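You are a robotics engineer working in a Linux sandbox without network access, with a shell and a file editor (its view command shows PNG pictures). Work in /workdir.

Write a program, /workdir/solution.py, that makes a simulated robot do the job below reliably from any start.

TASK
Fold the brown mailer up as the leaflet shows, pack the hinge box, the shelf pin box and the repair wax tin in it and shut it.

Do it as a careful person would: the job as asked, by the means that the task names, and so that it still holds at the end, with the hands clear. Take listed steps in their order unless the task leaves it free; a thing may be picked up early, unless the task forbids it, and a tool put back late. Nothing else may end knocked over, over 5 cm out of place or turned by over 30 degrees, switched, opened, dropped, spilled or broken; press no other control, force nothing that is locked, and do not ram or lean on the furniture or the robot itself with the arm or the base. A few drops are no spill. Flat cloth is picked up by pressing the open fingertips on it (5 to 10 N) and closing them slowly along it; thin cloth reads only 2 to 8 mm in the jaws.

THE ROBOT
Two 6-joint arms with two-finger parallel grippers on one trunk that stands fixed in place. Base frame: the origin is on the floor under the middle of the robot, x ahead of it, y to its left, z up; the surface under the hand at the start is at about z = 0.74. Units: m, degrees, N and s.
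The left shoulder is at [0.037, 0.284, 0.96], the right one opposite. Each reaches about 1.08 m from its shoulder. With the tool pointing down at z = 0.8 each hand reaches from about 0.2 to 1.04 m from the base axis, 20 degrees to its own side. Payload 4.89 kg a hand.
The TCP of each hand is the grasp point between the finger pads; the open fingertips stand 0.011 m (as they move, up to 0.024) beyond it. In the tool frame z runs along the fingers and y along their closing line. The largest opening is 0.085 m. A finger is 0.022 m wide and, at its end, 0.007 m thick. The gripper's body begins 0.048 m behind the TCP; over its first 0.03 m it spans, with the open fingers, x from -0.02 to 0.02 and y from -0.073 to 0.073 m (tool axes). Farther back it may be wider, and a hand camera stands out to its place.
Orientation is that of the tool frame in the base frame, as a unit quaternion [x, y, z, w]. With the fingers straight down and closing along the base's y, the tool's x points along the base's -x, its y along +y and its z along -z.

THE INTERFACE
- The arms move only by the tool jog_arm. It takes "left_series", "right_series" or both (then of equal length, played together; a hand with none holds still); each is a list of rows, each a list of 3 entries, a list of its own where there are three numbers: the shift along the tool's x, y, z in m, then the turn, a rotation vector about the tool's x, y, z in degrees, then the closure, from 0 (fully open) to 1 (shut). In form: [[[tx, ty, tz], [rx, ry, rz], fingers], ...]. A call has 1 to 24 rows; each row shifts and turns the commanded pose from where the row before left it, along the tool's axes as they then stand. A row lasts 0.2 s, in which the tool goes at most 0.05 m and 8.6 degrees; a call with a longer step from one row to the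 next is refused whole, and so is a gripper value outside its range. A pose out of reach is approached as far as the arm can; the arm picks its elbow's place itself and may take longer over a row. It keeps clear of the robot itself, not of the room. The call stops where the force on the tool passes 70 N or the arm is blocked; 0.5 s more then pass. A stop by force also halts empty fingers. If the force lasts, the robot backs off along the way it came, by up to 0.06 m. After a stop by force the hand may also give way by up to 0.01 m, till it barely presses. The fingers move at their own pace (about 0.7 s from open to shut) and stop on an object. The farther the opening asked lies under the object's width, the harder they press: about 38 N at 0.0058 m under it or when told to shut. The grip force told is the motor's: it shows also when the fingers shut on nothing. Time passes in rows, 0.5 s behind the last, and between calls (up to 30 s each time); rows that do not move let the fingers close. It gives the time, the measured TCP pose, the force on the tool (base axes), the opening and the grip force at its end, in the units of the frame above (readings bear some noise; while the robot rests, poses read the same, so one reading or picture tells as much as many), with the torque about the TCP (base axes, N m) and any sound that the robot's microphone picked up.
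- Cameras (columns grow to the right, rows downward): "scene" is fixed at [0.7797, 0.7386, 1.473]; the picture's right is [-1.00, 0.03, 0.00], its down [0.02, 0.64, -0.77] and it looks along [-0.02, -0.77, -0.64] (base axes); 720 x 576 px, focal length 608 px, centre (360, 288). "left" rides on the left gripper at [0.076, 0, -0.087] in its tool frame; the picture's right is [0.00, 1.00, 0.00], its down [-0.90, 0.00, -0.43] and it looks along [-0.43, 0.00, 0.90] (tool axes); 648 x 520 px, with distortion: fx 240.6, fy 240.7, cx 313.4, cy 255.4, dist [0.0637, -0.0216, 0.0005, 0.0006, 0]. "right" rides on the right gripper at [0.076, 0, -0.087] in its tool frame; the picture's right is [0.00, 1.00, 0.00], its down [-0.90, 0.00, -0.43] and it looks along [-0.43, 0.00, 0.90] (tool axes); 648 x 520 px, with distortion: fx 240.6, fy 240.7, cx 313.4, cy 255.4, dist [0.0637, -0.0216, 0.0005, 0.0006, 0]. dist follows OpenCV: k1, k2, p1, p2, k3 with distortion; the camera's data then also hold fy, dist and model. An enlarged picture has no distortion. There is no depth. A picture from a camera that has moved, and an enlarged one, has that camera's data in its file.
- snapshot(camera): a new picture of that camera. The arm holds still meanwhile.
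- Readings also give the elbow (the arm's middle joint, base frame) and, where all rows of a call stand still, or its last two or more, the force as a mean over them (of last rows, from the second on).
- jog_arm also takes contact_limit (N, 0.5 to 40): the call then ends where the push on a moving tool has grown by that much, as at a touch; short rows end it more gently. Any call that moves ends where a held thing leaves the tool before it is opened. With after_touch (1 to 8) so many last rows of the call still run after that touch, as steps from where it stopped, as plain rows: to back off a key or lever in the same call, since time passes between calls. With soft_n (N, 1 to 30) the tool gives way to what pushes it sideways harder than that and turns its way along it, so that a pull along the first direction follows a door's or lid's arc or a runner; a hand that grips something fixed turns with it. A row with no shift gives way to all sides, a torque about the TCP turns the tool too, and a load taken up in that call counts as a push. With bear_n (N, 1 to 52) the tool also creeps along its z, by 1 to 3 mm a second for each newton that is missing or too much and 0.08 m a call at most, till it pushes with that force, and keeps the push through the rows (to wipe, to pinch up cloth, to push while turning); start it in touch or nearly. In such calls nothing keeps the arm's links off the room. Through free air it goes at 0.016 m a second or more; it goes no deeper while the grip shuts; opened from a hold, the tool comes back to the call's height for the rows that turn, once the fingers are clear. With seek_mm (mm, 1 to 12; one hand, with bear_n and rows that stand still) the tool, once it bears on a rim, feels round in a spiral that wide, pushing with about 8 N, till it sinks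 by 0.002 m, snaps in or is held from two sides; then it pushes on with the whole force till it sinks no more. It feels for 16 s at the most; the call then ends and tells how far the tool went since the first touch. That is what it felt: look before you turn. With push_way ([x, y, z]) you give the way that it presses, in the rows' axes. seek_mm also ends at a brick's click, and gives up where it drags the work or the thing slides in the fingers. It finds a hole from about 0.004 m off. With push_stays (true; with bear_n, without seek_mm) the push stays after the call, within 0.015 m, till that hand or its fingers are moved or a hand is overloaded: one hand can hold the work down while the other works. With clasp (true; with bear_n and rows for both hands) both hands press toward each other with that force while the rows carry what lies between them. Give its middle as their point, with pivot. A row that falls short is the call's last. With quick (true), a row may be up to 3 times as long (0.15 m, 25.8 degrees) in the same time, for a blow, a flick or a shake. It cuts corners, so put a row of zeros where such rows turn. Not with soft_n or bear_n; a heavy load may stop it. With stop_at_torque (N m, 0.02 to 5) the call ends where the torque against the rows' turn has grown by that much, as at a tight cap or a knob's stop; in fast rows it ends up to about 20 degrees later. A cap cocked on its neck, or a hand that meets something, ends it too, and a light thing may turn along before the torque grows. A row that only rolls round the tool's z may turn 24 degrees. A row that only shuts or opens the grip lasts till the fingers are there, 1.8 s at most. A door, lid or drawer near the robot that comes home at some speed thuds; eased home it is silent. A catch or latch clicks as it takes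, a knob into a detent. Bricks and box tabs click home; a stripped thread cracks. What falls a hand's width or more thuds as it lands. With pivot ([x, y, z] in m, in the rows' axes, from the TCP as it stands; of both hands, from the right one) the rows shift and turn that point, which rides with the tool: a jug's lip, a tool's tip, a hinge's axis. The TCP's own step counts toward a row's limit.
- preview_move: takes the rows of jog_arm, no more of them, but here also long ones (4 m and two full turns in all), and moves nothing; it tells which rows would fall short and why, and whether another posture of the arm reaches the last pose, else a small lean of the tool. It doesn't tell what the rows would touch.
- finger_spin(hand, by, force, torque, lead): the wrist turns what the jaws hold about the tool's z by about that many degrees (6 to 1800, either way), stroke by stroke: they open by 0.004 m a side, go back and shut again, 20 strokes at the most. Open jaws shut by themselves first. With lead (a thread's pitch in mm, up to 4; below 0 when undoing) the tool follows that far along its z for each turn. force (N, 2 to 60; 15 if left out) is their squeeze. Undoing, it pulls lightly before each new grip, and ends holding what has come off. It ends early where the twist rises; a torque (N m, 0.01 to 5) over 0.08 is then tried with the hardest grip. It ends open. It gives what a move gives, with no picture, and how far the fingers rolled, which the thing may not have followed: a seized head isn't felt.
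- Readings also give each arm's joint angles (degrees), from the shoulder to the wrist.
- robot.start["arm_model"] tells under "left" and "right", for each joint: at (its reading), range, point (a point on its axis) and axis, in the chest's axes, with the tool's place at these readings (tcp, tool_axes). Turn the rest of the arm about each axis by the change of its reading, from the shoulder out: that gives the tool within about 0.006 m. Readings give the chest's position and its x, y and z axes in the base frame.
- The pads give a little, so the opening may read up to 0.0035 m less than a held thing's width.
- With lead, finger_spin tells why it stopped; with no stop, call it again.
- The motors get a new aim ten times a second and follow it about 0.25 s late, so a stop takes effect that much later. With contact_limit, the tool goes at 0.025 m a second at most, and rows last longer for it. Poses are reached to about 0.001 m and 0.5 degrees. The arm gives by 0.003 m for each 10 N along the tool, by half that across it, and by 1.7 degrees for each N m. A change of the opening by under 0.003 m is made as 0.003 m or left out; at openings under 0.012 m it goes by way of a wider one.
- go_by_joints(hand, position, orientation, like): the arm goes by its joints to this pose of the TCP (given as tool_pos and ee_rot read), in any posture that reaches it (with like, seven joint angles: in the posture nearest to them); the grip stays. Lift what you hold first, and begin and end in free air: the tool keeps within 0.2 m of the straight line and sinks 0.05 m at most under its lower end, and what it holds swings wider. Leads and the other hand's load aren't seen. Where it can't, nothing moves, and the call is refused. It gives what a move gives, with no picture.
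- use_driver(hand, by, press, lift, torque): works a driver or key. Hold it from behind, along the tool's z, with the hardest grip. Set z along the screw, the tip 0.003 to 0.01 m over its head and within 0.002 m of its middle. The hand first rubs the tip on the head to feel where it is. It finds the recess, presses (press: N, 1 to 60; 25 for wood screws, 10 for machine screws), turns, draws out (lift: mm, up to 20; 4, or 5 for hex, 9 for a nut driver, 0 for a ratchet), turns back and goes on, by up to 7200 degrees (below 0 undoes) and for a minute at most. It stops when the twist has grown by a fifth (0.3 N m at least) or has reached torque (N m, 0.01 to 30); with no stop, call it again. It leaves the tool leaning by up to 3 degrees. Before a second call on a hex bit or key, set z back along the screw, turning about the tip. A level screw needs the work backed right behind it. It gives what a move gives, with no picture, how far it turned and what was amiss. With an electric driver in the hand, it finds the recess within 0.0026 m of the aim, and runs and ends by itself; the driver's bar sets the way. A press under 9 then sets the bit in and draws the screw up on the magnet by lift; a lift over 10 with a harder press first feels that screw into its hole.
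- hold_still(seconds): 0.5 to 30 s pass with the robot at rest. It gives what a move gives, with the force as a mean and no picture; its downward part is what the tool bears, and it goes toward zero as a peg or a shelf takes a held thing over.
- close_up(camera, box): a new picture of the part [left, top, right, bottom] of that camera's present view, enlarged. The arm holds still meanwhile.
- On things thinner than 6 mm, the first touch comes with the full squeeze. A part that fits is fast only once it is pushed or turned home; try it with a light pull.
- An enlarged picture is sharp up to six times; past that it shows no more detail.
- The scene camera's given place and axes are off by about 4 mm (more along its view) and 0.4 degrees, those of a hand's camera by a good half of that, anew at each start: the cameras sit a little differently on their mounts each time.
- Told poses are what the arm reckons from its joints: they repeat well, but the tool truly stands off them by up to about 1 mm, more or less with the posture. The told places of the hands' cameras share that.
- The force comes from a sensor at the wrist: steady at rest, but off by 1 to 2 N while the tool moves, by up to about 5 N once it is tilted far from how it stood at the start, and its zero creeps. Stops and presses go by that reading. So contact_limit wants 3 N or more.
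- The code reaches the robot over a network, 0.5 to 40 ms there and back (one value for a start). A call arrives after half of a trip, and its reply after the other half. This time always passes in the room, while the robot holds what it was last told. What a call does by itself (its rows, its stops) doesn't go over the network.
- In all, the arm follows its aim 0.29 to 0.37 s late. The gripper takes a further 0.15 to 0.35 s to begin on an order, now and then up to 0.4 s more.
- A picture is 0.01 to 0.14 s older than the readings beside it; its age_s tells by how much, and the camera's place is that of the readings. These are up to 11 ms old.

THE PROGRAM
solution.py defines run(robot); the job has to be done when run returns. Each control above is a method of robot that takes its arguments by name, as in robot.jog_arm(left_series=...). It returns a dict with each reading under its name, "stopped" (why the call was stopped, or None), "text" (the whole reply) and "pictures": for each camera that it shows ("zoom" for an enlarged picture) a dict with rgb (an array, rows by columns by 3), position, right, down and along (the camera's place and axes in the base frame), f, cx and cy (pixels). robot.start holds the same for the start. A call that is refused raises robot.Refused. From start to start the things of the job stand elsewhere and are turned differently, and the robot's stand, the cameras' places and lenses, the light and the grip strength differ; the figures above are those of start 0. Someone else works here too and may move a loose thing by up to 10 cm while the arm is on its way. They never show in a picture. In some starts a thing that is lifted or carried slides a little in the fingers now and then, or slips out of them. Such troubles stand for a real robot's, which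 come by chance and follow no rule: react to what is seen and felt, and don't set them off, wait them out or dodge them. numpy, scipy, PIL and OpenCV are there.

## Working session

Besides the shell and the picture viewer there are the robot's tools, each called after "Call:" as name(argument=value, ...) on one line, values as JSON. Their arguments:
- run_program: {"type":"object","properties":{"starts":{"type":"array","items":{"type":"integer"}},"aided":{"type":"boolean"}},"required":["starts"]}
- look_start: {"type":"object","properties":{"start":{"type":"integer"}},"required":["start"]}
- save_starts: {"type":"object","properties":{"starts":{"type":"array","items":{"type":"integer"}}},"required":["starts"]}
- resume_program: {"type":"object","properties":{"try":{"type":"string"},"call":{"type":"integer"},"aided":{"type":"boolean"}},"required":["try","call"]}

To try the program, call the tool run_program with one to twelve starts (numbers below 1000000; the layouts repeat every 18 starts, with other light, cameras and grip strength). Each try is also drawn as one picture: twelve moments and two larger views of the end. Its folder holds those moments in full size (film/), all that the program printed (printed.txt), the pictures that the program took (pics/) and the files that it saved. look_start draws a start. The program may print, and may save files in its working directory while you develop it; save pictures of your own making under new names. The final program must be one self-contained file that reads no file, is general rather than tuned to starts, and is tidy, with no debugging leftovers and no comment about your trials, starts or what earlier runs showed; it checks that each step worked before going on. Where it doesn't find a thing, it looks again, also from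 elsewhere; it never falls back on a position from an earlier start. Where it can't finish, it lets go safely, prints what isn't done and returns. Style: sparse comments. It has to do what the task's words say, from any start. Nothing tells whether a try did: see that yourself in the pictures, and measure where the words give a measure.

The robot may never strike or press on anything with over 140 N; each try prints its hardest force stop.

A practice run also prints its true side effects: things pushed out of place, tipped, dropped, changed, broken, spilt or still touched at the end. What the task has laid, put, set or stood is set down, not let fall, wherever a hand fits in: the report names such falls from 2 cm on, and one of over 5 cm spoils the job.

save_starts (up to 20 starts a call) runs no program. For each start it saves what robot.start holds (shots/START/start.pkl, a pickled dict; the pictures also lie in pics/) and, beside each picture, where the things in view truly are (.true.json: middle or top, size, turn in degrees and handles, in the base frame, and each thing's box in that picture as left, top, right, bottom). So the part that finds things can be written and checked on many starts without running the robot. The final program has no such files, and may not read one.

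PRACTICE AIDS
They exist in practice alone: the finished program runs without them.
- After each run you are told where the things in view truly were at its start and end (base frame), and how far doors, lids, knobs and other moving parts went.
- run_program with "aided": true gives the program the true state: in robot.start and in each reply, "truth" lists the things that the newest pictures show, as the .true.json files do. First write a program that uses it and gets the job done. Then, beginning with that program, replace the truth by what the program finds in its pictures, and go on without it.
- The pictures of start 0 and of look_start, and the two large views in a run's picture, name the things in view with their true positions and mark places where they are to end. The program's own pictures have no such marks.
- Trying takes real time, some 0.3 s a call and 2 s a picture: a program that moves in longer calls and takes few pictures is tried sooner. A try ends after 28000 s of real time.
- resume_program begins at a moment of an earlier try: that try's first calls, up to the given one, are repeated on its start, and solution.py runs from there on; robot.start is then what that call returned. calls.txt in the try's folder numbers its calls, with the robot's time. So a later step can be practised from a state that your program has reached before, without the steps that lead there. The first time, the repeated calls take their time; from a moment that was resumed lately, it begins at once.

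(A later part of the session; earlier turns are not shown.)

```bash
cd /workdir/dev; cat dbg.py; echo ------; cat f2.py; echo ------; cat x1.py
```

```text
import json
from PIL import Image
np.set_printoptions(precision=1,suppress=True,linewidth=200)
SHORT={'left inner wall':'Li','left wall top':'Lt','left outer wall':'Lo','left front ear':'Lfe','left back ear':'Lbe','front wall':'F','right inner wall':'Ri','right wall top':'Rt','right outer wall':'Ro','right front ear':'Rfe','right back ear':'Rbe','back wall':'B','lid':'lid','left lid wing':'Lw','right lid wing':'Rw','tuck flap':'T'}
KNOWN={}
def tr(A):
    o=[];m=''
    for t in A.last.get('truth',[]):
        n=t['name']; KNOWN[n]=t
        if n=='brown mailer': m='M(%.0f,%.0f,%.0f) y%.0f t%.0f'%(*(np.array(t['centre'])*1000-[0,0,741]),t['yaw']+90,t['tilt'])
        elif 'now' in t and abs(t['now'])>=1.5: o.append('%s=%.0f'%(SHORT.get(n[13:],n),t['now']))
    return m+' '+' '.join(sorted(o))
def say(A,tag,M=None):
    s=tag+': '+tr(A)+' |'
    for side in NAME:
        s+=' %sF%s'%(NAME[side][0],np.round(A.force(side)).astype(int))
        if A.width(side)>1 and A.width(side)<84: s+='w%.1f'%A.width(side)
    print(s)
def truthframe(A):
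    tr(A); t=KNOWN['brown mailer']; return Frame(t['centre'][0]*1000,t['centre'][1]*1000,t['yaw']+90)
def savepic(p,name):
    Image.fromarray(p['rgb']).save(name+'.png')
    json.dump({a:(np.asarray(b).tolist()) for a,b in p.items() if a!='rgb'},open(name+'.json','w'))
SCENE=dict(position=np.array([0.7797,0.7386,1.473]),right=np.array([-0.9996,0.0266,0.0]),down=np.array([0.0169,0.6357,-0.7717]),along=np.array([-0.0206,-0.7715,-0.6359]),f=607.7,cx=360,cy=288)
def shot(A,name,c=None,half=200,cam='scene'):
    if type(A.robot).__name__=='Mock': A.robot.mark(name); return
    if cam=='scene':
        P=A.robot.start.get('pictures',{}).get('scene') or SCENE
        d=(np.asarray(c)+TABLE*Z)/1000-P['position']; z=d@P['along']
        x=P['cx']+P['f']*(d@P['right'])/z; y=P['cy']+P['f']*(d@P['down'])/z; w=P['f']*half/1000/z
        r=A.robot.close_up(camera='scene',box=[int(max(0,x-w)),int(max(0,y-w*.8)),int(min(720,x+w)),int(min(576,y+w*.8))]); savepic(r['pictures']['zoom'],name)
    else:
        r=A.robot.snapshot(camera=cam); savepic(r['pictures'][cam],name)
    A.last={**A.last,**r}
    say(A,'['+name+']')

_move=Arms.move
def _logged(self,*a,**k):
    r=_move(self,*a,**k); t=self.last.get('text','')
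    for line in t.split('\n'):
        if any(w in line for w in ('click','thud','crack','sound','heard','out of reach')): print('   ~',line[:160])
    return r
Arms.move=_logged

def go(A,plan,**k):
    for _ in range(4):
        r=A.move(plan,**k)
        if not r or 'left the tool' not in r: return r
        plan={s:(w[-1] if isinstance(w,list) else w) for s,w in plan.items()}
------
EDGE=583; ROLL=-20
def wall_pose(M,side,sign,angle,r,v,R,clear=0):
    """Tip on the outer face of the back (sign 1) or front (sign -1) wall."""
    along=np.array([sign*cos(angle),0,sin(angle)]); normal=np.array([sign*sin(angle),0,-cos(angle)])
    return M.against(side,np.array([sign*54,v,1.5])+r*along+(1.5+clear)*normal,normal,R)
def back_wall(A,M,P):
    H=-P
    Rh=tool(165,66,-Z); Rp=tool(93,50,Z)@rot(Z,ROLL); Rs=tool(150,45,-Z)
    A.move({H:[M.pose(H,(-100,30,90),Rs),M.against(H,(-100,20,12),Z,Rs)],P:[M.pose(P,(255,105,120),Rp),M.pose(P,(255,105,14),Rp)]})
    A.move({H:M.against(H,(-100,20,-14),Z,Rs)},step=5); say(A,'seesaw')
    A.move({P:M.pose(P,(250,62,14),Rp)},step=20); shot(A,'a1',M.point((80,0,30)),260)
    A.move({H:[M.against(H,(-100,20,20),Z,Rs),M.against(H,(-12,20,22),Z,Rh),M.against(H,(-12,20,10),Z,Rh)]},step=25)
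    A.bear(H,30); say(A,'held')
    def arc(a): return M.pose(P,(54+199*cos(a),np.interp(a,[65,100],[62,45]),199*sin(a)),Rp)
    A.move({P:[arc(a) for a in range(10,61,5)]}); say(A,'60')
    A.move({P:[arc(a) for a in range(65,121,5)]}); shot(A,'a2',M.point((0,0,100)),260)
    Rq=tool(40,30,-Y); M=truthframe(A)
    A.move({P:[wall_pose(M,P,1,125,170,30,Rq),wall_pose(M,P,1,125,55,20,Rq)]},step=15); say(A,'slid')
    back_wall2(A,M,P)
def back_wall2(A,M,P):
    H=-P; Rh=tool(165,66,-Z); Rs=tool(150,45,-Z); Rq=tool(40,30,-Y)
    for a in (147,153,158,162):
        A.move({P:[wall_pose(M,P,1,a,55,20,Rq)]*10},step=3); say(A,str(a))
    shot(A,'a3',M.point((0,0,60)),220)
    A.wait(8); say(A,'waited')
    A.move({P:[wall_pose(M,P,1,125,55,20,Rq)]},step=5)
    A.move({P:[wall_pose(M,P,1,100,55,60,tool(60,55,Z)),wall_pose(M,P,1,75,55,100,tool(60,55,Z)),M.pose(P,(100,200,120),tool(90,50,Z))]},step=15)
    A.move({H:[A.measured(H).shifted(15*Z),M.pose(H,(-60,40,45),Rh),M.pose(H,(-140,40,60),Rs)]}); shot(A,'a4',M.point((0,0,60)),220)
def front_wall(A,M,P):
    H=-P; Rh=tool(92,55,-X)
    def Rp(a): return tool(150,45,-Z)
    A.move({H:[M.pose(H,(10,210,120),Rh),M.pose(H,(27,110,50),Rh),M.against(H,(27,74,12),Z,Rh),M.against(H,(27,70,8),Z,Rh)],P:[M.pose(P,(-142,50,40),Rp(0)),M.pose(P,(-142,50,-28),Rp(0)),M.pose(P,(-110,40,-28),Rp(0))]})
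    A.bear(H,30); say(A,'held'); M=truthframe(A)
    A.move({P:[wall_pose(M,P,-1,a,55,40,Rp(a)) for a in range(0,136,9)]},step=12); say(A,'135')
    for a in (147,153,158,163):
        A.move({P:[wall_pose(M,P,-1,a,55,40,Rp(a))]*10},step=3); say(A,str(a))
    A.wait(8); shot(A,'b1',M.point((0,0,60)),220)
    A.move({P:[wall_pose(M,P,-1,a,55,40,Rp(a)) for a in range(140,60,-10)]+[M.pose(P,(-110,60,120),tool(170,30,-X))]},step=20)
    A.move({H:[A.measured(H).shifted(10*Z),M.pose(H,(20,190,110),Rh)]}); shot(A,'b2',M.point((0,0,60)),220)
def hold_floor(A,M,H):
    R=tool(180,8,-X)
    A.move({H:[M.pose(H,(-25,45,130),R),M.pose(H,(-3,30,60),R),M.against(H,(3,30,22),Z,R),M.against(H,(3,30,12),Z,R)]})
    A.bear(H,25); say(A,'held')
def unhold(A,M,H):
    A.move({H:A.measured(H).shifted(100*Z)}); A.move({H:M.pose(H,(-40,200,130),tool(90,45,-X))})
def ear_pose(M,side,sign,angle,r=33,clear=0):
    along=np.array([-sign*sin(angle),cos(angle),0]); normal=np.array([sign*cos(angle),sin(angle),0])
    R=tool(90+sign*np.interp(angle,[40,140],[0,15]),52,-X)
    return M.against(side,np.array([sign*54,90,19])+r*along+(1.5+clear)*normal,normal,R)
def ears(A,M,W):
    R=tool(90,52,-X)
    for sign in (-1,1):
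        A.move({W:[M.pose(W,(sign*112,185,70),R),M.pose(W,(sign*112,150,25),R),M.pose(W,(sign*112,118,19),R),ear_pose(M,W,sign,-10)]})
        for a0,a1 in((0,120),(130,160)):
            A.move({W:[ear_pose(M,W,sign,a) for a in range(a0,a1+1,10)]}); a1==160 and say(A,'ear %d'%a1)
        A.wait(3)
        A.move({W:[ear_pose(M,W,sign,a) for a in range(150,69,-20)]+[M.pose(W,(0,185,70),R)]}); shot(A,'c%d%d'%(W+1,sign+1),M.point((0,0,60)),200)
def outer_wall(A,M,W):
    R=tool(150,50,-Z)
    def at(a):
        normal=np.array([0,sin(a),-cos(a)])
        return M.against(W,np.array([-46,93+52*cos(a),1.5+52*sin(a)])+1.5*normal,normal,R)
    A.move({W:[M.pose(W,(-20,200,100),tool(110,40,-X)),M.pose(W,(-78,140,70),R),M.pose(W,(-78,140,-30),R),M.pose(W,(-46,140,-32),R)]})
    for a0,a1 in((0,30),(40,60),(65,85)):
        A.move({W:[at(a) for a in np.linspace(a0,a1,5)]},step=8); a1==85 and say(A,'wall %d'%a1)
    A.move({W:[at(60),at(40),M.pose(W,(-75,150,40),R),M.pose(W,(-60,230,110),tool(110,40,-X))]},step=25); shot(A,'d%d'%(W+1),M.point((0,0,60)),200)
def straddle(M,side,inner,outer,u=-8):
    d=np.subtract(outer,inner); mid=np.add(outer,inner)/2
    return M.pose(side,(u,*mid),tool(90,np.degrees(np.arctan2(-d[1],d[0])),-X),np.hypot(*d))
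def roll_pose(M,side,psi,shut=False):
    hinge,r=((93,68.5),52) if psi<=90 else ((86,68.5),45)
    normal=np.array([cos(psi),sin(psi)])
    tilt=np.interp(psi,[0,25,45,70,90,110,135,180],[55,55,48,35,27,20,13,0])
    inner=hinge+r*np.array([-sin(psi),cos(psi)])+(1.5+max(0,7*cos(tilt+psi))*(psi<90))*normal
    outer_v=np.interp(psi,[90,115,160,180],[106,97,96,95.5])
    gap=0.01 if shut else 75 if psi<90 else (outer_v-inner[0])/cos(tilt)
    return straddle(M,side,inner,inner+gap*np.array([cos(tilt),-sin(tilt)]))
def roll(A,M):
    R=tool(90,55,-X)
    def up(s,a): return M.against(s,np.array([-8,93+115*cos(a),1.5+115*sin(a)]),np.array([0,sin(a),-cos(a)]),R)
    A.move({s:[M.pose(s,(-8,260,130),R),M.pose(s,(-8,250,45),R),up(s,22)] for s in NAME})
    A.move({s:[up(s,a) for a in range(28,91,6)]+[roll_pose(M,s,p,True) for p in (5,15,25)] for s in NAME}); shot(A,'f1',M.point((0,0,60)),200)
    A.move({s:roll_pose(M,s,25) for s in NAME},step=4); say(A,'opened'); shot(A,'f2',cam='right')
    for a,b in ((25,60),(60,90),(90,120),(120,150),(150,170),(170,180)):
        A.move({s:[roll_pose(M,s,p) for p in np.arange(a+5,b+1,5)] for s in NAME}); shot(A,'g%03d'%b,cam='right')
    for gap in (8,4):
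        A.move({s:[M.pose(s,(-8,89.5,23),tool(90,0,-X),gap)]*3 for s in NAME}); say(A,'pinch')
    A.move({s:[M.pose(s,(-8,89.5,23),tool(90,0,-X),40)]*4 for s in NAME}); shot(A,'g7',M.point((0,0,60)),160)
def right_walls(A,M,W):
    R=tool(55,55,Z)
    A.move({W:[M.pose(W,(60,200,70),tool(70,55,-X)),M.pose(W,(110,150,45),R),wall_pose(M,W,1,80,45,68,R,12)]})
    A.move({W:[wall_pose(M,W,1,93,45,68,R)]},step=5); say(A,'back')
    A.move({W:[wall_pose(M,W,1,80,45,68,R,12),M.pose(W,(110,150,45),R),M.pose(W,(60,200,70),tool(70,55,-X))]})
    R=tool(140,50,-Z)
    A.move({W:[M.pose(W,(-20,200,90),tool(110,40,-X)),M.pose(W,(-100,130,50),R),wall_pose(M,W,-1,80,45,68,R,12)]})
    A.move({W:[wall_pose(M,W,-1,93,45,68,R)]},step=5); say(A,'front')
    A.move({W:[wall_pose(M,W,-1,80,45,68,R,12),M.pose(W,(-100,130,50),R),M.pose(W,(-20,200,100),tool(110,40,-X))]}); shot(A,'r',M.point((0,0,60)),200)
def square(A,u_edge):
    for _ in range(3):
        M=truthframe(A); G=Frame(EDGE-u_edge,M.origin[1] if abs(M.origin[1]+62)<8 else -62,0)
        if abs(M.origin[0]-G.origin[0])<2.5 and abs(M.yaw)<1.1: return M
        R=tool(90,15,-X); at=(25,195)
        A.move({s:[M.pose(s,(*at,90),R),M.against(s,(*at,14),Z,R),M.against(s,(*at,6),Z,R)] for s in NAME})
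        A.move({s:M.against(s,(*at,-2),Z,R) for s in NAME},step=3); say(A,'down')
        goal={s:G.against(s,(*at,-2),Z,R) for s in NAME}
        A.move({s:goal[s].shifted(min(5,np.linalg.norm(goal[s].tip-A.at[s].tip))*unit(goal[s].tip-A.at[s].tip)) for s in NAME},step=8)
        A.move({s:[A.at[s].shifted(8*Z),A.at[s].shifted(90*Z)] for s in NAME}); say(A,'slid')
    return truthframe(A)
def run(robot):
    A=Arms(robot); M=truthframe(A); P=RIGHT
    if type(robot).__name__=='Mock': hold_floor(A,M,P); A.move({-P:M.pose(-P,(0,185,70),tool(90,52,-X))}); shot(A,'0')
    right_walls(A,M,-P); unhold(A,M,P); M=square(A,-22)
    hold_floor(A,M,P); outer_wall(A,M,-P); unhold(A,M,P); M=truthframe(A)
    hold_floor(A,M,-P); outer_wall(A,M,P); unhold(A,M,-P); shot(A,'e',M.point((0,0,60)),200)
    roll(A,truthframe(A))
------
def run(robot):
    A=Arms(robot); M=truthframe(A); say(A,'start')
    def P(s,vi,vo,w,tilt): return M.pose(s,(-8,(vi+vo)/2,w),tool(90,tilt,-X),vo-vi)
    A.move({s:[P(s,58,96,22,3),P(s,62,96,12,-5)] for s in NAME},step=5); say(A,'low')
    for vi,tilt in ((68,-5),(74,-2),(80,1),(86,3)):
        A.move({s:[P(s,vi,95,12,tilt)]*2 for s in NAME},step=5); say(A,'vi %d g%.0f %.0f'%(vi,A.last['left_grip_force'],A.last['right_grip_force']))
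    A.move({s:[M.pose(s,(-8,89.5,12),tool(90,2,-X),0)]*3 for s in NAME}); say(A,'pinch g%.0f %.0f'%(A.last['left_grip_force'],A.last['right_grip_force']))
    A.move({s:[M.pose(s,(-8,89.5,14),tool(90,0,-X),40)]*4 for s in NAME}); shot(A,'g7',M.point((0,0,60)),160)
```

```bash
cd /workdir/dev; cat f3.py; echo ------; cat mock.py; echo -----; cat b.sh; cat mont.py
```

```text
EDGE=583; LATE=1
def park(A,M,sides=NAME):
    A.move({s:M.pose(s,(-40,230,150),tool(90,30,-X),A.at[s].gap) for s in sides})
def carry_in(A):
    M=truthframe(A); G=Frame(max(EDGE+75,690),M.origin[1],0); R=tool(90,0,-X)
    go(A,{s:[M.pose(s,(-8,89.5,15),R),G.pose(s,(-8,89.5,15),R),G.pose(s,(-8,89.5,12),R)] for s in NAME},step=15)
    A.move({s:[G.pose(s,(-8,89.5,13),R,30)]*3+[G.pose(s,(-8,89.5,110),R,30)] for s in NAME}); park(A,G); say(A,'carried')
def items(A):
    o=''
    M=truthframe(A)
    for n in ('hinge box','shelf pin box','repair wax tin'):
        if n in KNOWN: t=KNOWN[n]; o+=' %s %s y%.0f t%.0f'%(n[:3],M.local(np.array(t['centre'])*1000-TABLE*Z).round(0),t['yaw']-M.yaw,t['tilt'])
    print(o)
def pack(A,M,side,name,width,turn,enter,place):
    t=KNOWN[name]; yaw=(t['yaw']+turn+90)%180-90 if turn is not None else 0
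    I=Frame(t['centre'][0]*1000,t['centre'][1]*1000,yaw)
    tilt=np.clip(place[0]*0.5+3,0,17); R=tool(180,tilt,-X); low=3+11*sin(tilt); wide=min(85,width+26); off=5*sin(tilt)
    A.move({side:[I.pose(LEFT,(off,0,120),R,wide),I.pose(LEFT,(off,0,30),R,wide)]})
    A.move({side:I.pose(LEFT,(off,0,low),R,wide)},step=8); f0=A.force(side)
    grip=width-3
    A.move({side:[I.pose(LEFT,(off,0,low),R,width+6)]+[I.pose(LEFT,(off,0,low),R,grip)]*3}); say(A,'grip %.0f'%A.last[NAME[side]+'_grip_force'])
    at=lambda p,w,gap=grip:M.pose(LEFT,(p[0]+off,p[1],w),R,gap)
    A.move({side:[I.pose(LEFT,(off,0,40),R,grip),I.pose(LEFT,(off,0,120),R,grip)]}); print('weight',A.force(side)-f0)
    A.move({side:[M.pose(side,(-30,150,125),tool(180,tilt,-X),grip),at((-15,enter[1]),120),at(enter,80),at(enter,35)]})
    A.move({side:[at(enter,low+7),at(place,low+6)]},step=6); say(A,'in')
    go(A,{side:at(place,low+2.5)},step=2); say(A,'down')
    A.move({side:[at(place,low+3,width+5)]*3+[at(enter,45,width+5)]},step=12); say(A,'let go')
def shove(A,M):
    R=tool(180,6,-X); P=lambda v,w:M.pose(LEFT,(7,v,w),R)
    A.move({RIGHT:[P(-15,45)]*2+[P(20,45),P(20,10)]},step=20)
    A.move({RIGHT:P(-20,10)},step=6); say(A,'shoved')
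    A.move({RIGHT:[P(-14,12),P(-10,45)]},step=20)
def out(A,M,side):
    A.move({side:[M.pose(side,(-15,10,125),tool(180,8,-X),A.at[side].gap),M.pose(side,(-40,230,150),tool(90,30,-X),A.at[side].gap)]})
def packing(A):
    M=truthframe(A); pack(A,M,RIGHT,'hinge box',42,0,(5,-15),(7,-15)); shove(A,M); out(A,M,RIGHT); items(A); shot(A,'p1',M.point((0,0,60)),160)
    M=truthframe(A); pack(A,M,LEFT,'repair wax tin',49,None,(15,14),(26,14)); out(A,M,LEFT); items(A); shot(A,'p2',M.point((0,0,60)),160)
    M=truthframe(A); pack(A,M,RIGHT,'shelf pin box',60,90,(-26,14),(-19,14)); out(A,M,RIGHT); items(A); shot(A,'p3',M.point((0,0,60)),160)
LEAN=-6
def lid(M,a): return M.hinged(54,68.5,a)
def tuck(M,a,t): return lid(M,a).hinged(54,173.5,t)
def fold_tuck(A,M,H):
    W=-H; L=lid(M,LEAN); R=tool(90,50,Z)
    def at(t,clear=0): 
        T=tuck(M,LEAN,t); Rw=tool(np.interp(t,[0,90],[65,100]),50,-X); n=M.R.T@T.R@X
        return M.against(W,M.local(T.point((55.5+clear,0,173.5+46)))+[0,15,0],n,Rw)
    A.move({H:[M.pose(H,(40,210,220),tool(90,45,Z-X),40),L.pose(H,(54,160,218),R,40),L.pose(H,(54,70,143),R,36)],W:[M.pose(W,(40,210,240),tool(90,45,-X)),M.pose(W,(110,120,250),tool(70,50,-X)),at(0,25)]})
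    A.move({H:[L.pose(H,(54,58,133),R,30)]+[L.pose(H,(54,58,133),R,0)]*3},step=15); say(A,'lid held')
    go(A,{W:[at(t) for t in range(0,126,5)]}); shot(A,'t1',M.point((0,0,120)),200)
    A.move({W:[at(t) for t in range(110,49,-20)]+[at(50,30),M.pose(W,(10,190,240),tool(90,45,Z-X),30)]}); say(A,'tuck')
    A.move({H:[L.pose(H,(54,58,133),R,30)]*3})
def wings(A,M):
    L=lid(M,LEAN)
    def pinch(s,a,gap=0,back=0):
        R=tool(90+a,55,Z); return L.pose(s,np.array([54-30*sin(a),82+30*cos(a),122])-back*R[:,2],R,gap)
    A.move({s:[pinch(s,0,30,60)] for s in NAME}); A.move({s:[pinch(s,0,30)]+[pinch(s,0)]*3 for s in NAME},step=25); say(A,'wings held')
    go(A,{s:[pinch(s,a) for a in range(5,91,5)] for s in NAME}); shot(A,'w1',M.point((0,0,120)),200)
    go(A,{s:[pinch(s,a) for a in range(80,39,-10)] for s in NAME})
    A.move({s:[pinch(s,42,24)]*3+[pinch(s,42,24,50)] for s in NAME},step=25); say(A,'released')
    R=tool(90,55,Z)
    def fork(s,a,r=38):
        front=54-r*sin(a)+1.5*cos(a); return L.pose(s,((front+57)/2,82+r*cos(a)+1.5*sin(a)+6.3,120),R,57-front)
    A.move({s:[L.pose(s,(20,170,160),tool(105,55,Z),24),fork(s,25)] for s in NAME})
    go(A,{s:[fork(s,a) for a in range(35,96,5)] for s in NAME}); shot(A,'w2',M.point((0,0,120)),200)
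    go(A,{s:[fork(s,a) for a in range(100,163,4)] for s in NAME}); shot(A,'w3',M.point((0,0,120)),200)
    A.wait(3)
    A.move({s:[fork(s,a) for a in range(150,69,-10)]+[L.pose(s,(35,160,160),R,40),M.pose(s,(-10,220,190),tool(90,35,Z-X),30)] for s in NAME}); shot(A,'w4',M.point((0,0,120)),200)
def hold_rim(A,M,H):
    R=tool(90,18,Y)
    A.move({H:[M.pose(H,(-10,170,140),tool(90,25,-X+Y)),M.pose(H,(-10,99,95),R),M.pose(H,(-10,97,80),R)]},step=30); A.bear(H,20); say(A,'rim')
def vee(M,T,a,t,r=35,more=0,back=0):
    return tuck(M,a,t/2).pose(T,(54-r*sin(t/2)+1.5*cos(t/2)+back,0,173.5),tool(0,90,Y),min(85,2*(r*cos(t/2)+1.5*sin(t/2))+more))
def shut(A,M,T):
    H=-T
    R=tool(0,18,Y)
    def push(a,clear=0,up=0): return M.pose(T,M.local(lid(M,a).point((55.5+clear,0,153.5+up)))-42.5*np.array([cos(18),0,-sin(18)]),R,85)
    A.move({T:[M.pose(T,(10,120,250),tool(90,15,Y),85),push(LEAN,12,75)]}); A.move({T:push(LEAN,12)},step=20)
    go(A,{T:[push(a) for a in range(-6,46,4)]}); shot(A,'v0',M.point((0,0,100)),180)
    A.move({T:[vee(M,T,46,66)]},step=4); say(A,'vee')
    go(A,{T:[vee(M,T,46,66+49*k) for k in np.linspace(0,1,10)]}); shot(A,'v1',M.point((0,0,100)),180)
    go(A,{T:[vee(M,T,a,115) for a in range(48,66,2)]}); shot(A,'v2',M.point((0,0,100)),180)
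    R=tool(90,40,-X); P=lambda a,up=0:lid(M,a).against(H,np.array([55.5+up,50,68.5+78]),X,rot(Y,a)@R)
    A.move({H:A.measured(H).shifted(25*Z)}); A.move({H:[M.pose(H,(-15,125,140),R),P(64,14),P(65)]},step=20); say(A,'second')
    A.move({T:[vee(M,T,64,115,more=16)]*3+[vee(M,T,64,115,more=16,back=60),M.pose(T,(-60,200,170),tool(90,30,-X))]}); say(A,'left')
    go(A,{H:[P(a) for a in range(67,88,2)]}); shot(A,'v3',M.point((0,0,60)),160)
    for a in (89,91,93,95):
        go(A,{H:[P(a)]*2}); say(A,str(a))
    A.move({H:[P(80),P(60,30),M.pose(H,(-40,230,150),tool(90,30,-X))]},step=15); A.wait(3); shot(A,'v4',M.point((0,0,60)),160); items(A)
def run(robot):
    A=Arms(robot); say(A,'start')
    if type(robot).__name__=='Mock': park(A,truthframe(A)); shot(A,'0')
    else:
        KNOWN.update({'hinge box':dict(centre=[.736,-.416,.749],yaw=-179,tilt=0),'shelf pin box':dict(centre=[.815,-.347,.748],yaw=-83,tilt=0),'repair wax tin':dict(centre=[.722,.277,.748],yaw=0,tilt=0)})
        for s in NAME: A.at[s]=A.measured(s,0)
        carry_in(A)
    packing(A); fold_tuck(A,truthframe(A),RIGHT); wings(A,truthframe(A))
    hold_rim(A,truthframe(A),RIGHT); shut(A,truthframe(A),LEFT)
------
import sys,pickle,importlib.util,numpy as np
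from scipy.spatial.transform import Rotation as Rot
from scipy.spatial import cKDTree
from kin import *
class Mock:
    mock=1
    class Refused(Exception): pass
    def __init__(s,c,edge,start=0,verbose=True):
        d=pickle.load(open(f'/workdir/shots/{start}/start.pkl','rb')); s.k={h:Kin(h) for h in('left','right')}; s.c=list(c); s.edge=edge
        s.p={h:np.array(d[h+'_tool_pos'],float) for h in s.k}; s.R={h:Rot.from_quat(d[h+'_ee_rot']).as_matrix() for h in s.k}; s.g={h:0. for h in s.k}
        for h in s.k: s.k[h].ik(s.p[h],s.R[h],200)
        import json; j=json.load(open(f'/workdir/shots/{start}/pics/000_scene.true.json')); j=j if isinstance(j,list) else j['things']; s.items=[x for x in j if x['name'] in('hinge box','shelf pin box','repair wax tin')]; s.n=0; s.rows=0; s.start=s.reply(); s.reset(); s.log=[]; s.verbose=verbose
    def reset(s): s.w=dict(ik=0,hands=999,table=999,fore=999,lim=999,dq=0,trunk=999,elbow=0); s.at={}
    def reply(s):
        r=dict(stopped=None,text='',pictures={},t=s.rows*.2,truth=[dict(name='brown mailer',centre=[s.c[0]/1000,s.c[1]/1000,0.741],yaw=s.c[2]-90,tilt=0)]+s.items)
        for h in s.k: r.update({h+'_tool_pos':s.p[h],h+'_ee_rot':Rot.from_matrix(s.R[h]).as_quat(),h+'_contact_force':np.zeros(3),h+'_moment':np.zeros(3),h+'_width':0.085*(1-s.g[h]),h+'_grip_force':0,h+'_joint angles':np.insert(s.k[h].q,2,0)})
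        return r
    def upd(s,k,v,lo,note=''):
        if (v<s.w[k]) if lo else (v>s.w[k]): s.w[k]=v; s.at[k]='%d%s'%(s.n,note)
    def check(s):
        pts={};caps={}
        for h,k in s.k.items():
            X,idx=gripper_pts(round(s.g[h],1)); X=X@s.R[h].T/1000+s.p[h]; pts[h]=X; caps[h]=k.capsules(); B=X[~np.isin(idx,(0,5,1,6))]
            dist=lambda P:np.hypot(np.maximum(s.edge/1000-P[:,0],0),np.maximum(P[:,2]-0.74,0))
            s.upd('table',dist(B).min()*1000,1,h[0])
            for n,(a,b,r) in caps[h].items(): s.upd('table',(dist(np.linspace(a,b,6)).min()-r)*1000,1,h[0]+n)
            s.upd('fore',(segdist(*caps[h]['fore'][:2],X).min()-0.042)*1000,1,h[0])
            Q=np.vstack([np.linspace(a,b,4) for n,(a,b,r) in caps[h].items() if n!='upper']); s.upd('trunk',np.hypot(np.maximum(Q[:,0]-0.16,0),np.maximum(Q[:,2]-0.8,0)).min()*1000,1,h[0]); s.upd('elbow',k.q[2],0,h[0])
            m=np.minimum(k.q-k.rng[:,0],k.rng[:,1]-k.q); s.upd('lim',m.min(),1,h[0]+'j%d'%m.argmin())
        s.upd('hands',cKDTree(pts['left']).query(pts['right'][::3])[0].min()*1000,1,'gg')
        for h,o in(('left','right'),('right','left')):
            for n,(a,b,r) in caps[h].items():
                s.upd('hands',(segdist(a,b,pts[o]).min()-r)*1000,1,h[0]+n+'-g')
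                if h=='left':
                    for n2,(a2,b2,r2) in caps[o].items(): s.upd('hands',(segdist(a,b,np.linspace(a2,b2,10)).min()-r-r2)*1000,1,n+'-'+n2)
    def jog_arm(s,left_series=None,right_series=None,**kw):
        s.n+=1; S={h:w for h,w in(('left',left_series),('right',right_series)) if w}
        N=len(next(iter(S.values()))); assert N<=24
        for i in range(N):
            s.rows+=1
            for h,w in S.items():
                t,r,g=w[i]; assert np.linalg.norm(t)<=0.05 and (np.linalg.norm(r)<=8.6),(t,r)
                s.p[h]=s.p[h]+s.R[h]@t; s.R[h]=s.R[h]@Rot.from_rotvec(np.radians(r)).as_matrix(); s.g[h]=g
                q=s.k[h].q.copy(); s.upd('ik',s.k[h].ik(s.p[h],s.R[h])*1000,0,h[0]); s.upd('dq',np.abs(s.k[h].q-q).max(),0,h[0])
            if i%2==1 or i==N-1: s.check()
        return s.reply()
    def hold_still(s,seconds): s.n+=1; return s.reply()
    def mark(s,name):
        w=s.w; bad=w['ik']>1 or w['hands']<15 or w['table']<8 or w['fore']<10 or w['lim']<2 or w['dq']>25 or w['trunk']<58 or w['elbow']>146
        if s.verbose or bad: sys.stderr.write(('BAD ' if bad else '    ')+'%-12s'%name+' '.join('%s %.0f(%s)'%(k,v,s.at.get(k,'')) for k,v in w.items())+'\n')
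        s.log.append((name,{h:(s.p[h].copy(),s.R[h].copy(),s.g[h],s.k[h].q.copy()) for h in s.k})); s.reset()
def load():
    sp=importlib.util.spec_from_file_location('sol','/workdir/solution.py'); m=importlib.util.module_from_spec(sp); sp.loader.exec_module(m); return m
def draw(R,name,ang,out='/tmp/m.png',**kw):
    st=dict(R.log)[name]
    for h in R.k: R.k[h].q=st[h][3]
    hands={h:st[h][:3] for h in R.k}; c=np.array([R.c[0]/1000,R.c[1]/1000,0.74])
    cl=clearance(ang,hands,R.k,c); print(name,{k:round(v) for k,v in cl.items() if v<10})
    if out: render(scene_items(ang,hands,R.k,c),out,**kw)
if __name__=='__main__':
    import io,contextlib
    m=load(); m.say=lambda *a,**k:None
    for edge,y in ([(583,-69)] if len(sys.argv)<2 else [(575,-40),(635,-40),(635,1),(575,130),(635,130)]):
        sys.stderr.write('--- edge %d y %d\n'%(edge,y)); m.EDGE=edge
        R=Mock((max(edge+75,690) if getattr(m,'LATE',0) else edge+30,y,0),edge,0 if y<50 else 15,verbose=len(sys.argv)<2); m.run(R); R.mark('end'); sys.stderr.write('calls %d rows %d\n'%(R.n,R.rows))
-----
#!/bin/bash
cd /workdir/dev; cat core.py dbg.py "$@" > ../solution.py; python3 -m py_compile ../solution.py
import sys,glob,os
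from PIL import Image,ImageDraw
d=sorted(glob.glob('/workdir/runs/*'),key=os.path.getmtime)[-1]
a=sys.argv[1:]
if a and a[0].startswith('runs/'): d='/workdir/'+a.pop(0)
cols=3; sc=1.0
while a and a[0][0]=='-':
    o=a.pop(0)
    if o[1]=='c': cols=int(o[2:])
    if o[1]=='s': sc=float(o[2:])
fs=[f for p in (a or ['*']) for f in sorted(glob.glob(f'{d}/{p}.png')) if not f.endswith('film.png')]
w,h=int(648*sc),int(520*sc)
cols=min(cols,len(fs))
W=Image.new('RGB',(w*cols,h*((len(fs)+cols-1)//cols)))
for i,f in enumerate(fs):
    m=Image.open(f).convert('RGB'); m.thumbnail((w,h)); ImageDraw.Draw(m).text((4,4),os.path.basename(f),fill=(255,255,0)); W.paste(m,((i%cols)*w,(i//cols)*h))
W.save('/tmp/m.png'); print(d,len(fs))
```

View /workdir/start0/pics/000_scene.png

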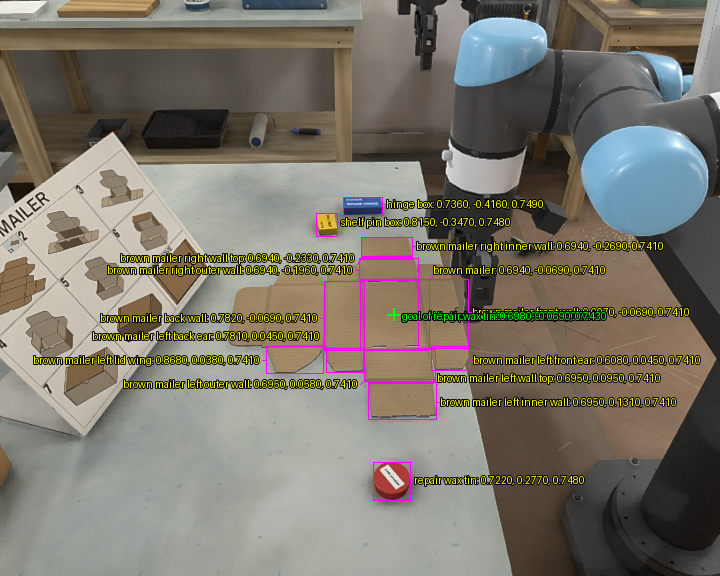

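```bash
cd /workdir; ls runs/026_start0; tail -8 runs/026_start0/calls.txt | cut -c1-200; cat dev/kin.py
```

```text
calls.txt
film
film.png
g7.json
g7.png
pics
printed.txt
solution.py
122 263.0 s jog_arm
123 264.6 s jog_arm
124 266.2 s jog_arm
125 268.5 s jog_arm
126 269.6 s jog_arm
127 270.8 s jog_arm
128 272.2 s jog_arm
129 272.2 s close_up
import numpy as np, pickle
from scipy.spatial.transform import Rotation as Rot
from PIL import Image, ImageDraw
AM=pickle.load(open('/workdir/shots/0/start.pkl','rb'))['arm_model']
J=[0,1,3,4,5,6]
class Kin:
    def __init__(s,h):
        m=AM[h]; s.at=np.array(m['at'])[J]; s.rng=np.array(m['range'])[J]
        s.pt=np.array(m['point'])[J]+[0,0,0.96]; s.ax=np.array(m['axis'])[J]; s.ax/=np.linalg.norm(s.ax,axis=1)[:,None]
        s.tcp=np.array(m['tcp'])+[0,0,0.96]; s.R0=Rot.from_matrix(np.array(m['tool_axes']).T).as_matrix(); s.q=s.at.copy()
    def fk(s,q):
        R=np.eye(3); t=np.zeros(3); P=[];A=[]
        for i in range(6):
            p=R@s.pt[i]+t; a=R@s.ax[i]; P.append(p);A.append(a)
            Q=Rot.from_rotvec(a*np.radians(q[i]-s.at[i])).as_matrix(); R=Q@R; t=Q@(t-p)+p
        return R@s.tcp+t,R@s.R0,np.array(P),np.array(A)
    def ik(s,p,R,it=40):
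        q=s.q.copy()
        for _ in range(it):
            x,Q,P,A=s.fk(q); e=np.r_[p-x,0.3*Rot.from_matrix(R@Q.T).as_rotvec()]
            if np.linalg.norm(e)<2e-5: break
            Jm=np.vstack([np.cross(A,x-P).T,0.3*A.T]); d=np.degrees(Jm.T@np.linalg.solve(Jm@Jm.T+1e-5*np.eye(6),e))
            q=np.clip(q+d*min(1,15/np.abs(d).max()),s.rng[:,0],s.rng[:,1])
        s.q=q; return np.linalg.norm(e)
    def capsules(s):
        x,R,P,A=s.fk(s.q); z=R[:,2]; wc=x-0.242*z
        a1=(P[4]-P[3]); a1/=np.linalg.norm(a1); a2=(wc-P[4]); a2/=np.linalg.norm(a2)
        return {'upper':(P[1]+(P[1]-P[0])*0,P[2]+ (P[1]-P[0])*0+(P[4]-P[3]),0.058),'fore':(P[2],P[3],0.042),'w1':(P[3]-0.015*a1,P[4],0.042),'w2':(P[4]-0.02*a2,wc,0.042),'w3':(wc-0.02*z,x-0.11*z,0.042)}
def ext(w): return 11+(np.sqrt(57.15**2-(w/2-4.9)**2)-43.0)*13/13.9
def gripper_boxes(g):
    """hexahedra in the tool frame, mm, origin at TCP"""
    w=85*(1-g); a=w/2; e=ext(w); out=[]
    def seg(z0,y0,z1,y1,x0,x1,sg):
        return np.array([[sx*x,sg*y,z] for z,ys,x in((z0,y0,x0),(z1,y1,x1)) for sx in(-1,1) for y in ys])
    ko=np.interp(a,[0,42.5],[61,69]); kz=np.interp(a,[0,42.5],[-64,-86])
    for sg in(-1,1):
        out.append(seg(e,(a,a+7),e-18,(a,a+8),11,11,sg))
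        out.append(seg(e-18,(a,a+8),e-38,(a,a+17),11,12,sg))
        out.append(seg(e-38,(a+2,a+17),e-50,(a+2,a+32),15,19.5,sg))
        out.append(seg(e-50,(a+2,a+32),kz,(10,ko),19.5,19.5,sg))
        out.append(seg(kz,(10,ko),-95,(10,45),19.5,19.5,sg))
    def box(lo,hi): return np.array([[x,y,z] for z in(hi[2],lo[2]) for x in(lo[0],hi[0]) for y in(lo[1],hi[1])])
    out.append(box((-20,-30,-78),(20,30,-48))); out.append(box((-33,-37,-125),(33,37,-78)))
    c=box((-14,-22,-28),(14,22,2))@Rot.from_rotvec([0,-np.radians(25.5),0]).as_matrix().T+[76,0,-87]; out.append(c)
    out.append(box((35,-6,-128),(75,6,-108))); out.append(box((-58,-20,-150),(-33,20,-105)))
    return out
def hexpts(H,n=5):
    t=np.linspace(0,1,n); a,b,c=[m.ravel() for m in np.meshgrid(t,t,t)]; keep=(a%1==0)|(b%1==0)|(c%1==0); a,b,c=a[keep],b[keep],c[keep]
    W=np.stack([(a if i&4 else 1-a)*(b if i&2 else 1-b)*(c if i&1 else 1-c) for i in range(8)],1); return W@H
_c={}
def gripper_pts(g):
    k=round(g,2)
    if k not in _c:
        L=[hexpts(H,7) for H in gripper_boxes(k)]; _c[k]=(np.vstack(L),np.concatenate([[i]*len(l) for i,l in enumerate(L)]))
    return _c[k]
def rot(axis,deg): return Rot.from_rotvec(np.asarray(axis,float)*np.radians(deg)).as_matrix()
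def panels():
    P={'base':(None,None,None,[(-54,-93),(54,-93),(54,93),(-54,93)]),
       'F':('base',(-54,0),(0,1,0),[(-54,-90),(-121,-90),(-121,90),(-54,90)]),
       'B':('base',(54,0),(0,-1,0),[(54,-90),(121,-90),(121,90),(54,90)]),
       'lid':('B',(121,0),(0,-1,0),[(121,-82),(226,-82),(226,82),(121,82)]),
       'T':('lid',(226,0),(0,-1,0),[(226,-77),(270,-77),(282,-71),(286,-60),(286,60),(282,71),(270,77),(226,77)])}
    for n,s in(('L',1),('R',-1)):
        ax=(s,0,0); f=lambda L:[(u,s*v) for u,v in L]
        P[n+'o']=('base',(0,s*93),ax,f([(-55.5,93),(-55.5,160),(55.5,160),(55.5,93)]))
        P[n+'t']=(n+'o',(0,s*160),ax,f([(-52,160),(-52,167),(52,167),(52,160)]))
        P[n+'i']=(n+'t',(0,s*167),ax,f([(-52,167),(-48.5,231),(48.5,231),(52,167)]))
        ear=[(56,90),(56,135),(59,138),(105,138),(118,116),(120,90)]
        P[n+'be']=('B',(0,s*90),ax,f(ear)); P[n+'fe']=('F',(0,s*90),ax,f([(-u,v) for u,v in ear]))
        P[n+'w']=('lid',(0,s*82),ax,f([(122,82),(131,104),(146,122),(165,138),(197,138),(218,82)]))
    return P
PAN=panels()
def mailer(ang):
    T={}
    for n,(par,h,ax,poly) in PAN.items():
        if par is None: T[n]=(np.eye(3),np.zeros(3)); continue
        R,t=T[par]; Q=rot(ax,ang.get(n,0)); h=np.array([*h,1.5]); T[n]=(R@Q,R@(h-Q@h)+t)
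    return T
def panel_dist(n,T,X):
    R,t=T[n]; L=(X-t)@R; poly=np.array(PAN[n][3],float); q=L[:,:2]
    d=np.full(len(X),1e9); sg=[]
    for a,b in zip(poly,np.roll(poly,-1,0)):
        e=b-a; k=np.clip((q-a)@e/(e@e),0,1); d=np.minimum(d,np.linalg.norm(q-a-k[:,None]*e,axis=1)); sg.append(e[0]*(q-a)[:,1]-e[1]*(q-a)[:,0]>0)
    sg=np.array(sg); d[sg.all(0)|(~sg).all(0)]=0
    return np.hypot(d,np.maximum(np.abs(L[:,2]-1.5)-1.5,0))
def segdist(a,b,X):
    e=b-a; k=np.clip((X-a)@e/(e@e),0,1); return np.linalg.norm(X-a-k[:,None]*e,axis=1)
def render(items,name,views=((200,25),(270,5),(180,89)),c=(0,0,80),sc=1.0,S=(620,560)):
    W=Image.new('RGB',(S[0]*len(views),S[1]),'white')
    for i,(az,el) in enumerate(views):
        im=Image.new('RGB',S,'white'); D=ImageDraw.Draw(im); az,el=np.radians([az,el])
        v=np.array([np.cos(az)*np.cos(el),np.sin(az)*np.cos(el),np.sin(el)]); r=np.array([-np.sin(az),np.cos(az),0]); u=np.cross(v,r)
        for poly,col in sorted(items,key=lambda x:x[0].mean(0)@v+(-1e3 if x[0][:,2].max()<3.1 else 0)):
            n=np.cross(poly[1]-poly[0],poly[2]-poly[0]); n=n/(np.linalg.norm(n)+1e-9); k=0.65+0.35*abs(n@np.array([.3,.5,.8]))
            D.polygon([(S[0]/2+sc*(p-c)@r,S[1]/2-sc*(p-c)@u) for p in poly],fill=tuple(int(x*k) for x in col),outline=(40,40,40))
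        W.paste(im,(S[0]*i,0))
    W.save(name)
FACES=[(0,1,3,2),(4,5,7,6),(0,1,5,4),(2,3,7,6),(0,2,6,4),(1,3,7,5)]
def scene_items(ang,hands,kins,c):
    it=[];T=mailer(ang)
    for n in PAN: it.append((np.array([[*p,1.5] for p in PAN[n][3]])@T[n][0].T+T[n][1],(215,170,110)))
    for h,(p,R,g) in hands.items():
        col=(110,150,230) if h=='left' else (120,210,130)
        for H in gripper_boxes(g):
            X=H@R.T+(p-c)*1000
            it+=[(X[list(f)],col) for f in FACES]
        for k,(a,b,r) in kins[h].capsules().items():
            if k=='upper': continue
            a,b=(a-c)*1000,(b-c)*1000; e=(b-a)/np.linalg.norm(b-a); a=a-e*(r*700 if k!='fore' else 0); x=np.cross(e,[.3,.5,.81]); x/=np.linalg.norm(x); y=np.cross(e,x)
            ring=np.array([r*1000*(x*np.cos(t)+y*np.sin(t)) for t in np.linspace(0,2*np.pi,9)])
            it+=[(np.array([a+ring[i],a+ring[i+1],b+ring[i+1],b+ring[i]]),col) for i in range(8)]+[(a+ring[:8],col),(b+ring[:8],col)]
    return it
def clearance(ang,hands,kins,c):
    """min distances in mm: hand bodies (not the pads) to panels, table and the other hand"""
    from scipy.spatial import cKDTree
    T=mailer(ang); out={}; pts={}
    for h,(p,R,g) in hands.items():
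        X,idx=gripper_pts(g); X=X@R.T+(p-c)*1000; pts[h]=X; pad=np.isin(idx,(0,5))
        for n in PAN:
            d=panel_dist(n,T,X); out[h[0],n,'body']=d[~pad].min(); out[h[0],n,'pad']=d[pad].min()
        out[h[0],'table','body']=X[~pad,2].min()
        caps=kins[h].capsules()
        out[h[0],'table','arm']=min((min(a[2],b[2])-r-0.74)*1000 for k,(a,b,r) in caps.items())
        PP=np.vstack([np.array([[*q,1.5] for q in PAN[n][3]])@T[n][0].T+T[n][1] for n in PAN])/1000+c
        out[h[0],'card','arm']=min((segdist(a,b,PP).min()-r)*1000 for k,(a,b,r) in caps.items())
        out[h[0],'self','fore']=(segdist(*caps['fore'][:2],X/1000+c).min()-0.042)*1000
    if len(hands)==2:
        d=cKDTree(pts['left']).query(pts['right'])[0].min()
        for h,o in(('left','right'),('right','left')):
            for a,b,r in kins[h].capsules().values():
                d=min(d,(segdist(a,b,pts[o]/1000+c).min()-r)*1000)
                for a2,b2,r2 in kins[o].capsules().values(): d=min(d,(segdist(a,b,np.linspace(a2,b2,12)).min()-r-r2)*1000)
        out['both','hands','']=d
    return out
```

```bash
cd /workdir; ls runs; ls runs/001*/ runs/001*/pics; ls pics | head
```

```text
002_start0
003_start0
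004_start0
005_start0
006_start0
007_start0
008_start0
009_start0
010_start0
011_start0
012_start0
013_start0
014_start0
015_start0
016_start0
017_start0
018_start0
019_start0
020_start0
021_start0
022_start0
023_start0
024_start0
025_start0
026_start0ls: cannot access 'runs/001*/': No such file or directory
ls: cannot access 'runs/001*/pics': No such file or directory
```

```bash
cd /workdir; ls runs/002_start0 runs/002_start0/pics; cat runs/026_start0/printed.txt | tail -30
```

```text
runs/002_start0:
a.json
a.png
b.json
b.png
c.json
c.png
calls.txt
film
film.png
pics
printed.txt
solution.py

runs/002_start0/pics:
000_left.json
000_left.png
000_right.json
000_right.png
000_scene.json
000_scene.png
002_right.json
002_right.png
003_zoom.json
003_zoom.png
004_zoom.json
004_zoom.png
start: M(606,-68,0) y-1 t0 F=91 Lbe=90 Lfe=95 Li=50 Lo=90 Lt=96 Rbe=90 Rfe=90 Ri=52 Ro=90 Rt=96 | lF[ 0 -1  1]w35.3 rF[0 1 2]w34.7
low: M(607,-69,0) y-1 t0 F=91 Lbe=90 Lfe=94 Li=61 Lo=90 Lt=98 Rbe=90 Rfe=91 Ri=60 Ro=90 Rt=98 | lF[-1  6  9]w34.4 rF[-2 -9  6]w36.3
vi 68 g9 10: M(607,-68,0) y-1 t0 F=91 Lbe=92 Lfe=95 Li=78 Lo=90 Lt=86 Rbe=93 Rfe=95 Ri=78 Ro=90 Rt=86 | lF[2 8 8]w28.8 rF[-1 -7  5]w29.1
   ! stopped in row 2 (left hand): the held thing left the tool; the commanded pose is now the measured one
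vi 74 g2 5: M(607,-68,1) y-1 t0 F=91 Lbe=90 Lfe=92 Li=95 Lo=90 Lt=75 Rbe=90 Rfe=91 Ri=92 Ro=90 Rt=77 | lF[1 0 1]w19.5 rF[0 0 1]w20.5
   ! stopped in row 2 (right hand): the held thing left the tool; the commanded pose is now the measured one
vi 80 g5 0: M(607,-68,0) y-1 t0 F=91 Lbe=90 Lfe=90 Li=106 Lo=90 Lt=70 Rbe=90 Rfe=90 Ri=100 Ro=90 Rt=79 | lF[ 0 -1  1]w13.6 rF[0 0 1]w15.5
vi 86 g12 18: M(607,-68,1) y-1 t0 F=91 Lbe=90 Lfe=90 Li=110 Lo=90 Lt=70 Rbe=90 Rfe=90 Ri=100 Ro=90 Rt=80 | lF[ 2 -4  2]w10.5 rF[-1  3  1]w10.9
   ~ heard: click, click
pinch g34 34: M(607,-67,1) y-1 t0 F=91 Lbe=90 Lfe=90 Li=107 Lo=90 Lt=73 Rbe=90 Rfe=90 Ri=100 Ro=90 Rt=81 | lF[0 2 1]w9.3 rF[ 1 -2  1]w9.6
[g7]: M(607,-68,0) y-1 t0 F=91 Lbe=90 Lfe=90 Li=103 Lo=90 Lt=77 Rbe=90 Rfe=90 Ri=98 Ro=90 Rt=81 | lF[1 0 0]w40.3 rF[0 0 0]w40.3
```

```bash
cd /workdir; python3 dev/mont.py runs/002_start0 -c3 a b c
```

```text
/workdir/runs/002_start0 3
```

View /tmp/m.png

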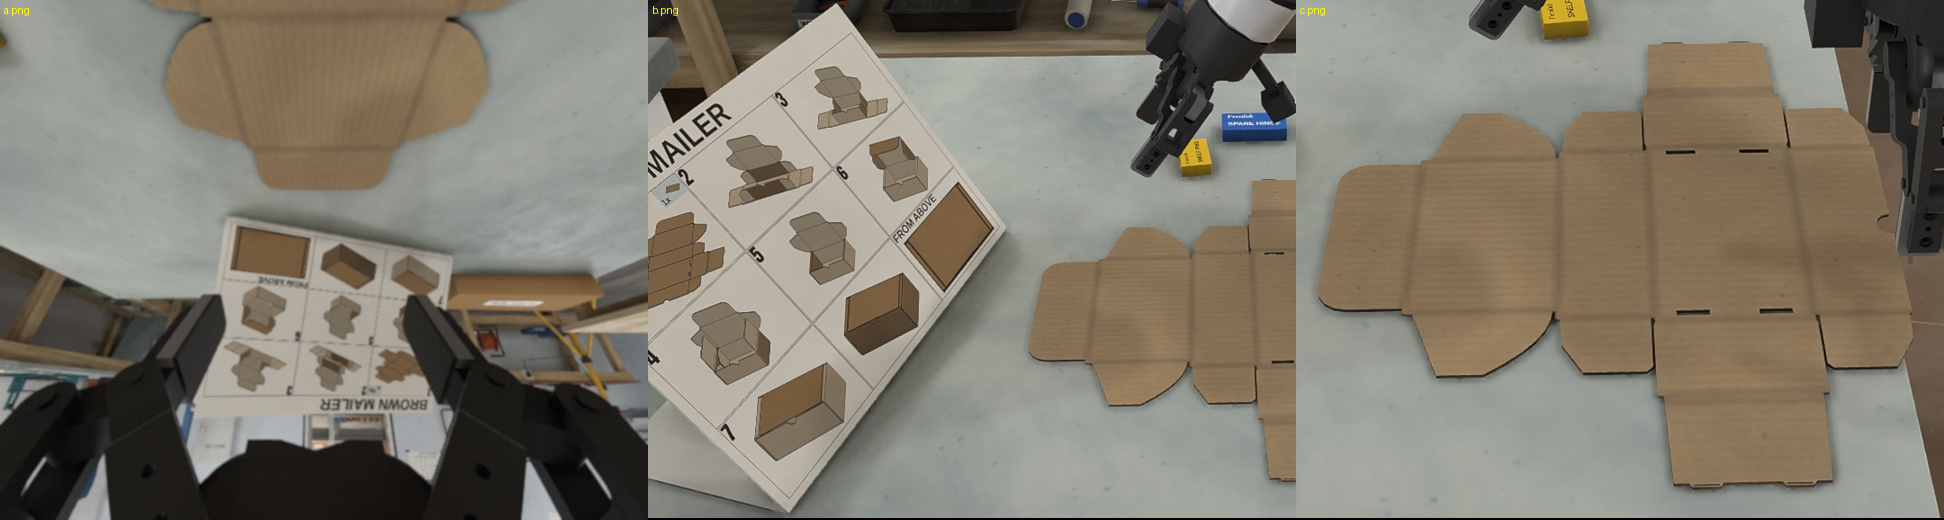

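```bash
cd /workdir/dev; sed -i 's/R=tool(90+a,55,Z); return L.pose/R=tool(90+a,55,-Z); return L.pose/' f3.py; ./b.sh f3.py; python3 mock.py 2>&1 | grep -v '^ hin\|weight' | cut -c1-200
```

```text
--- edge 583 y -69
    0           ik 0(1r) hands 375(1gg) table 153(1r) fore 131(1r) lim 60(1rj2) dq 6(1l) trunk 478(1r) elbow 104(1r)
    p1          ik 0(4r) hands 116(10gg) table 40(3r) fore 116(5r) lim 60(13rj2) dq 8(13r) trunk 440(9r) elbow 104(13r)
    p2          ik 0(22l) hands 168(22gg) table 38(16l) fore 115(18l) lim 59(16lj2) dq 9(22l) trunk 410(15l) elbow 105(16l)
    p3          ik 0(28r) hands 122(27gg) table 41(24r) fore 114(23r) lim 60(31rj2) dq 8(31r) trunk 447(28r) elbow 104(31r)
    t1          ik 0(32l) hands 72(35gg) table 142(33r) fore 166(33r) lim 27(32lj2) dq 11(34l) trunk 449(32l) elbow 96(32l)
BAD w1          ik 936(40r) hands 42(40gg) table 107(39r) fore 89(40l) lim 0(38rj5) dq 178(40r) trunk 319(40r) elbow 116(40r)
    w2          ik 0(43l) hands 75(41gg) table 118(41r) fore 104(41l) lim 46(42rj2) dq 11(43l) trunk 322(41r) elbow 118(42r)
    w3          ik 0(45r) hands 94(45gg) table 127(45r) fore 167(45l) lim 65(45lj1) dq 0(45l) trunk 481(45l) elbow 88(45r)
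    w4          ik 0(47l) hands 107(47gg) table 127(47r) fore 167(47l) lim 66(47lj1) dq 8(47l) trunk 481(47l) elbow 96(47r)
BAD v0          ik 879(50l) hands 32(52gg) table -42(50lfore) fore 119(50l) lim 0(50lj1) dq 144(50l) trunk 257(50l) elbow 98(48r)
BAD v1          ik 938(54l) hands 29(54gg) table -42(53lfore) fore 141(53r) lim 0(53lj1) dq 155(54l) trunk 145(54l) elbow 156(54l)
BAD v2          ik 744(55l) hands 29(55gg) table 103(55l) fore 141(55r) lim 0(55lj3) dq 2(55l) trunk 111(55l) elbow 147(55l)
BAD v3          ik 781(58l) hands 30(58gg) table 97(59r) fore 141(57r) lim 0(56lj3) dq 7(57r) trunk 110(58l) elbow 164(58l)
BAD v4          ik 0(60r) hands 246(64gg) table 86(63r) fore 155(64r) lim 0(60lj2) dq 2(64r) trunk 181(60l) elbow 164(60l)
    end         ik 0() hands 999() table 999() fore 999() lim 999() dq 0() trunk 999() elbow 0()
calls 65 rows 529
```

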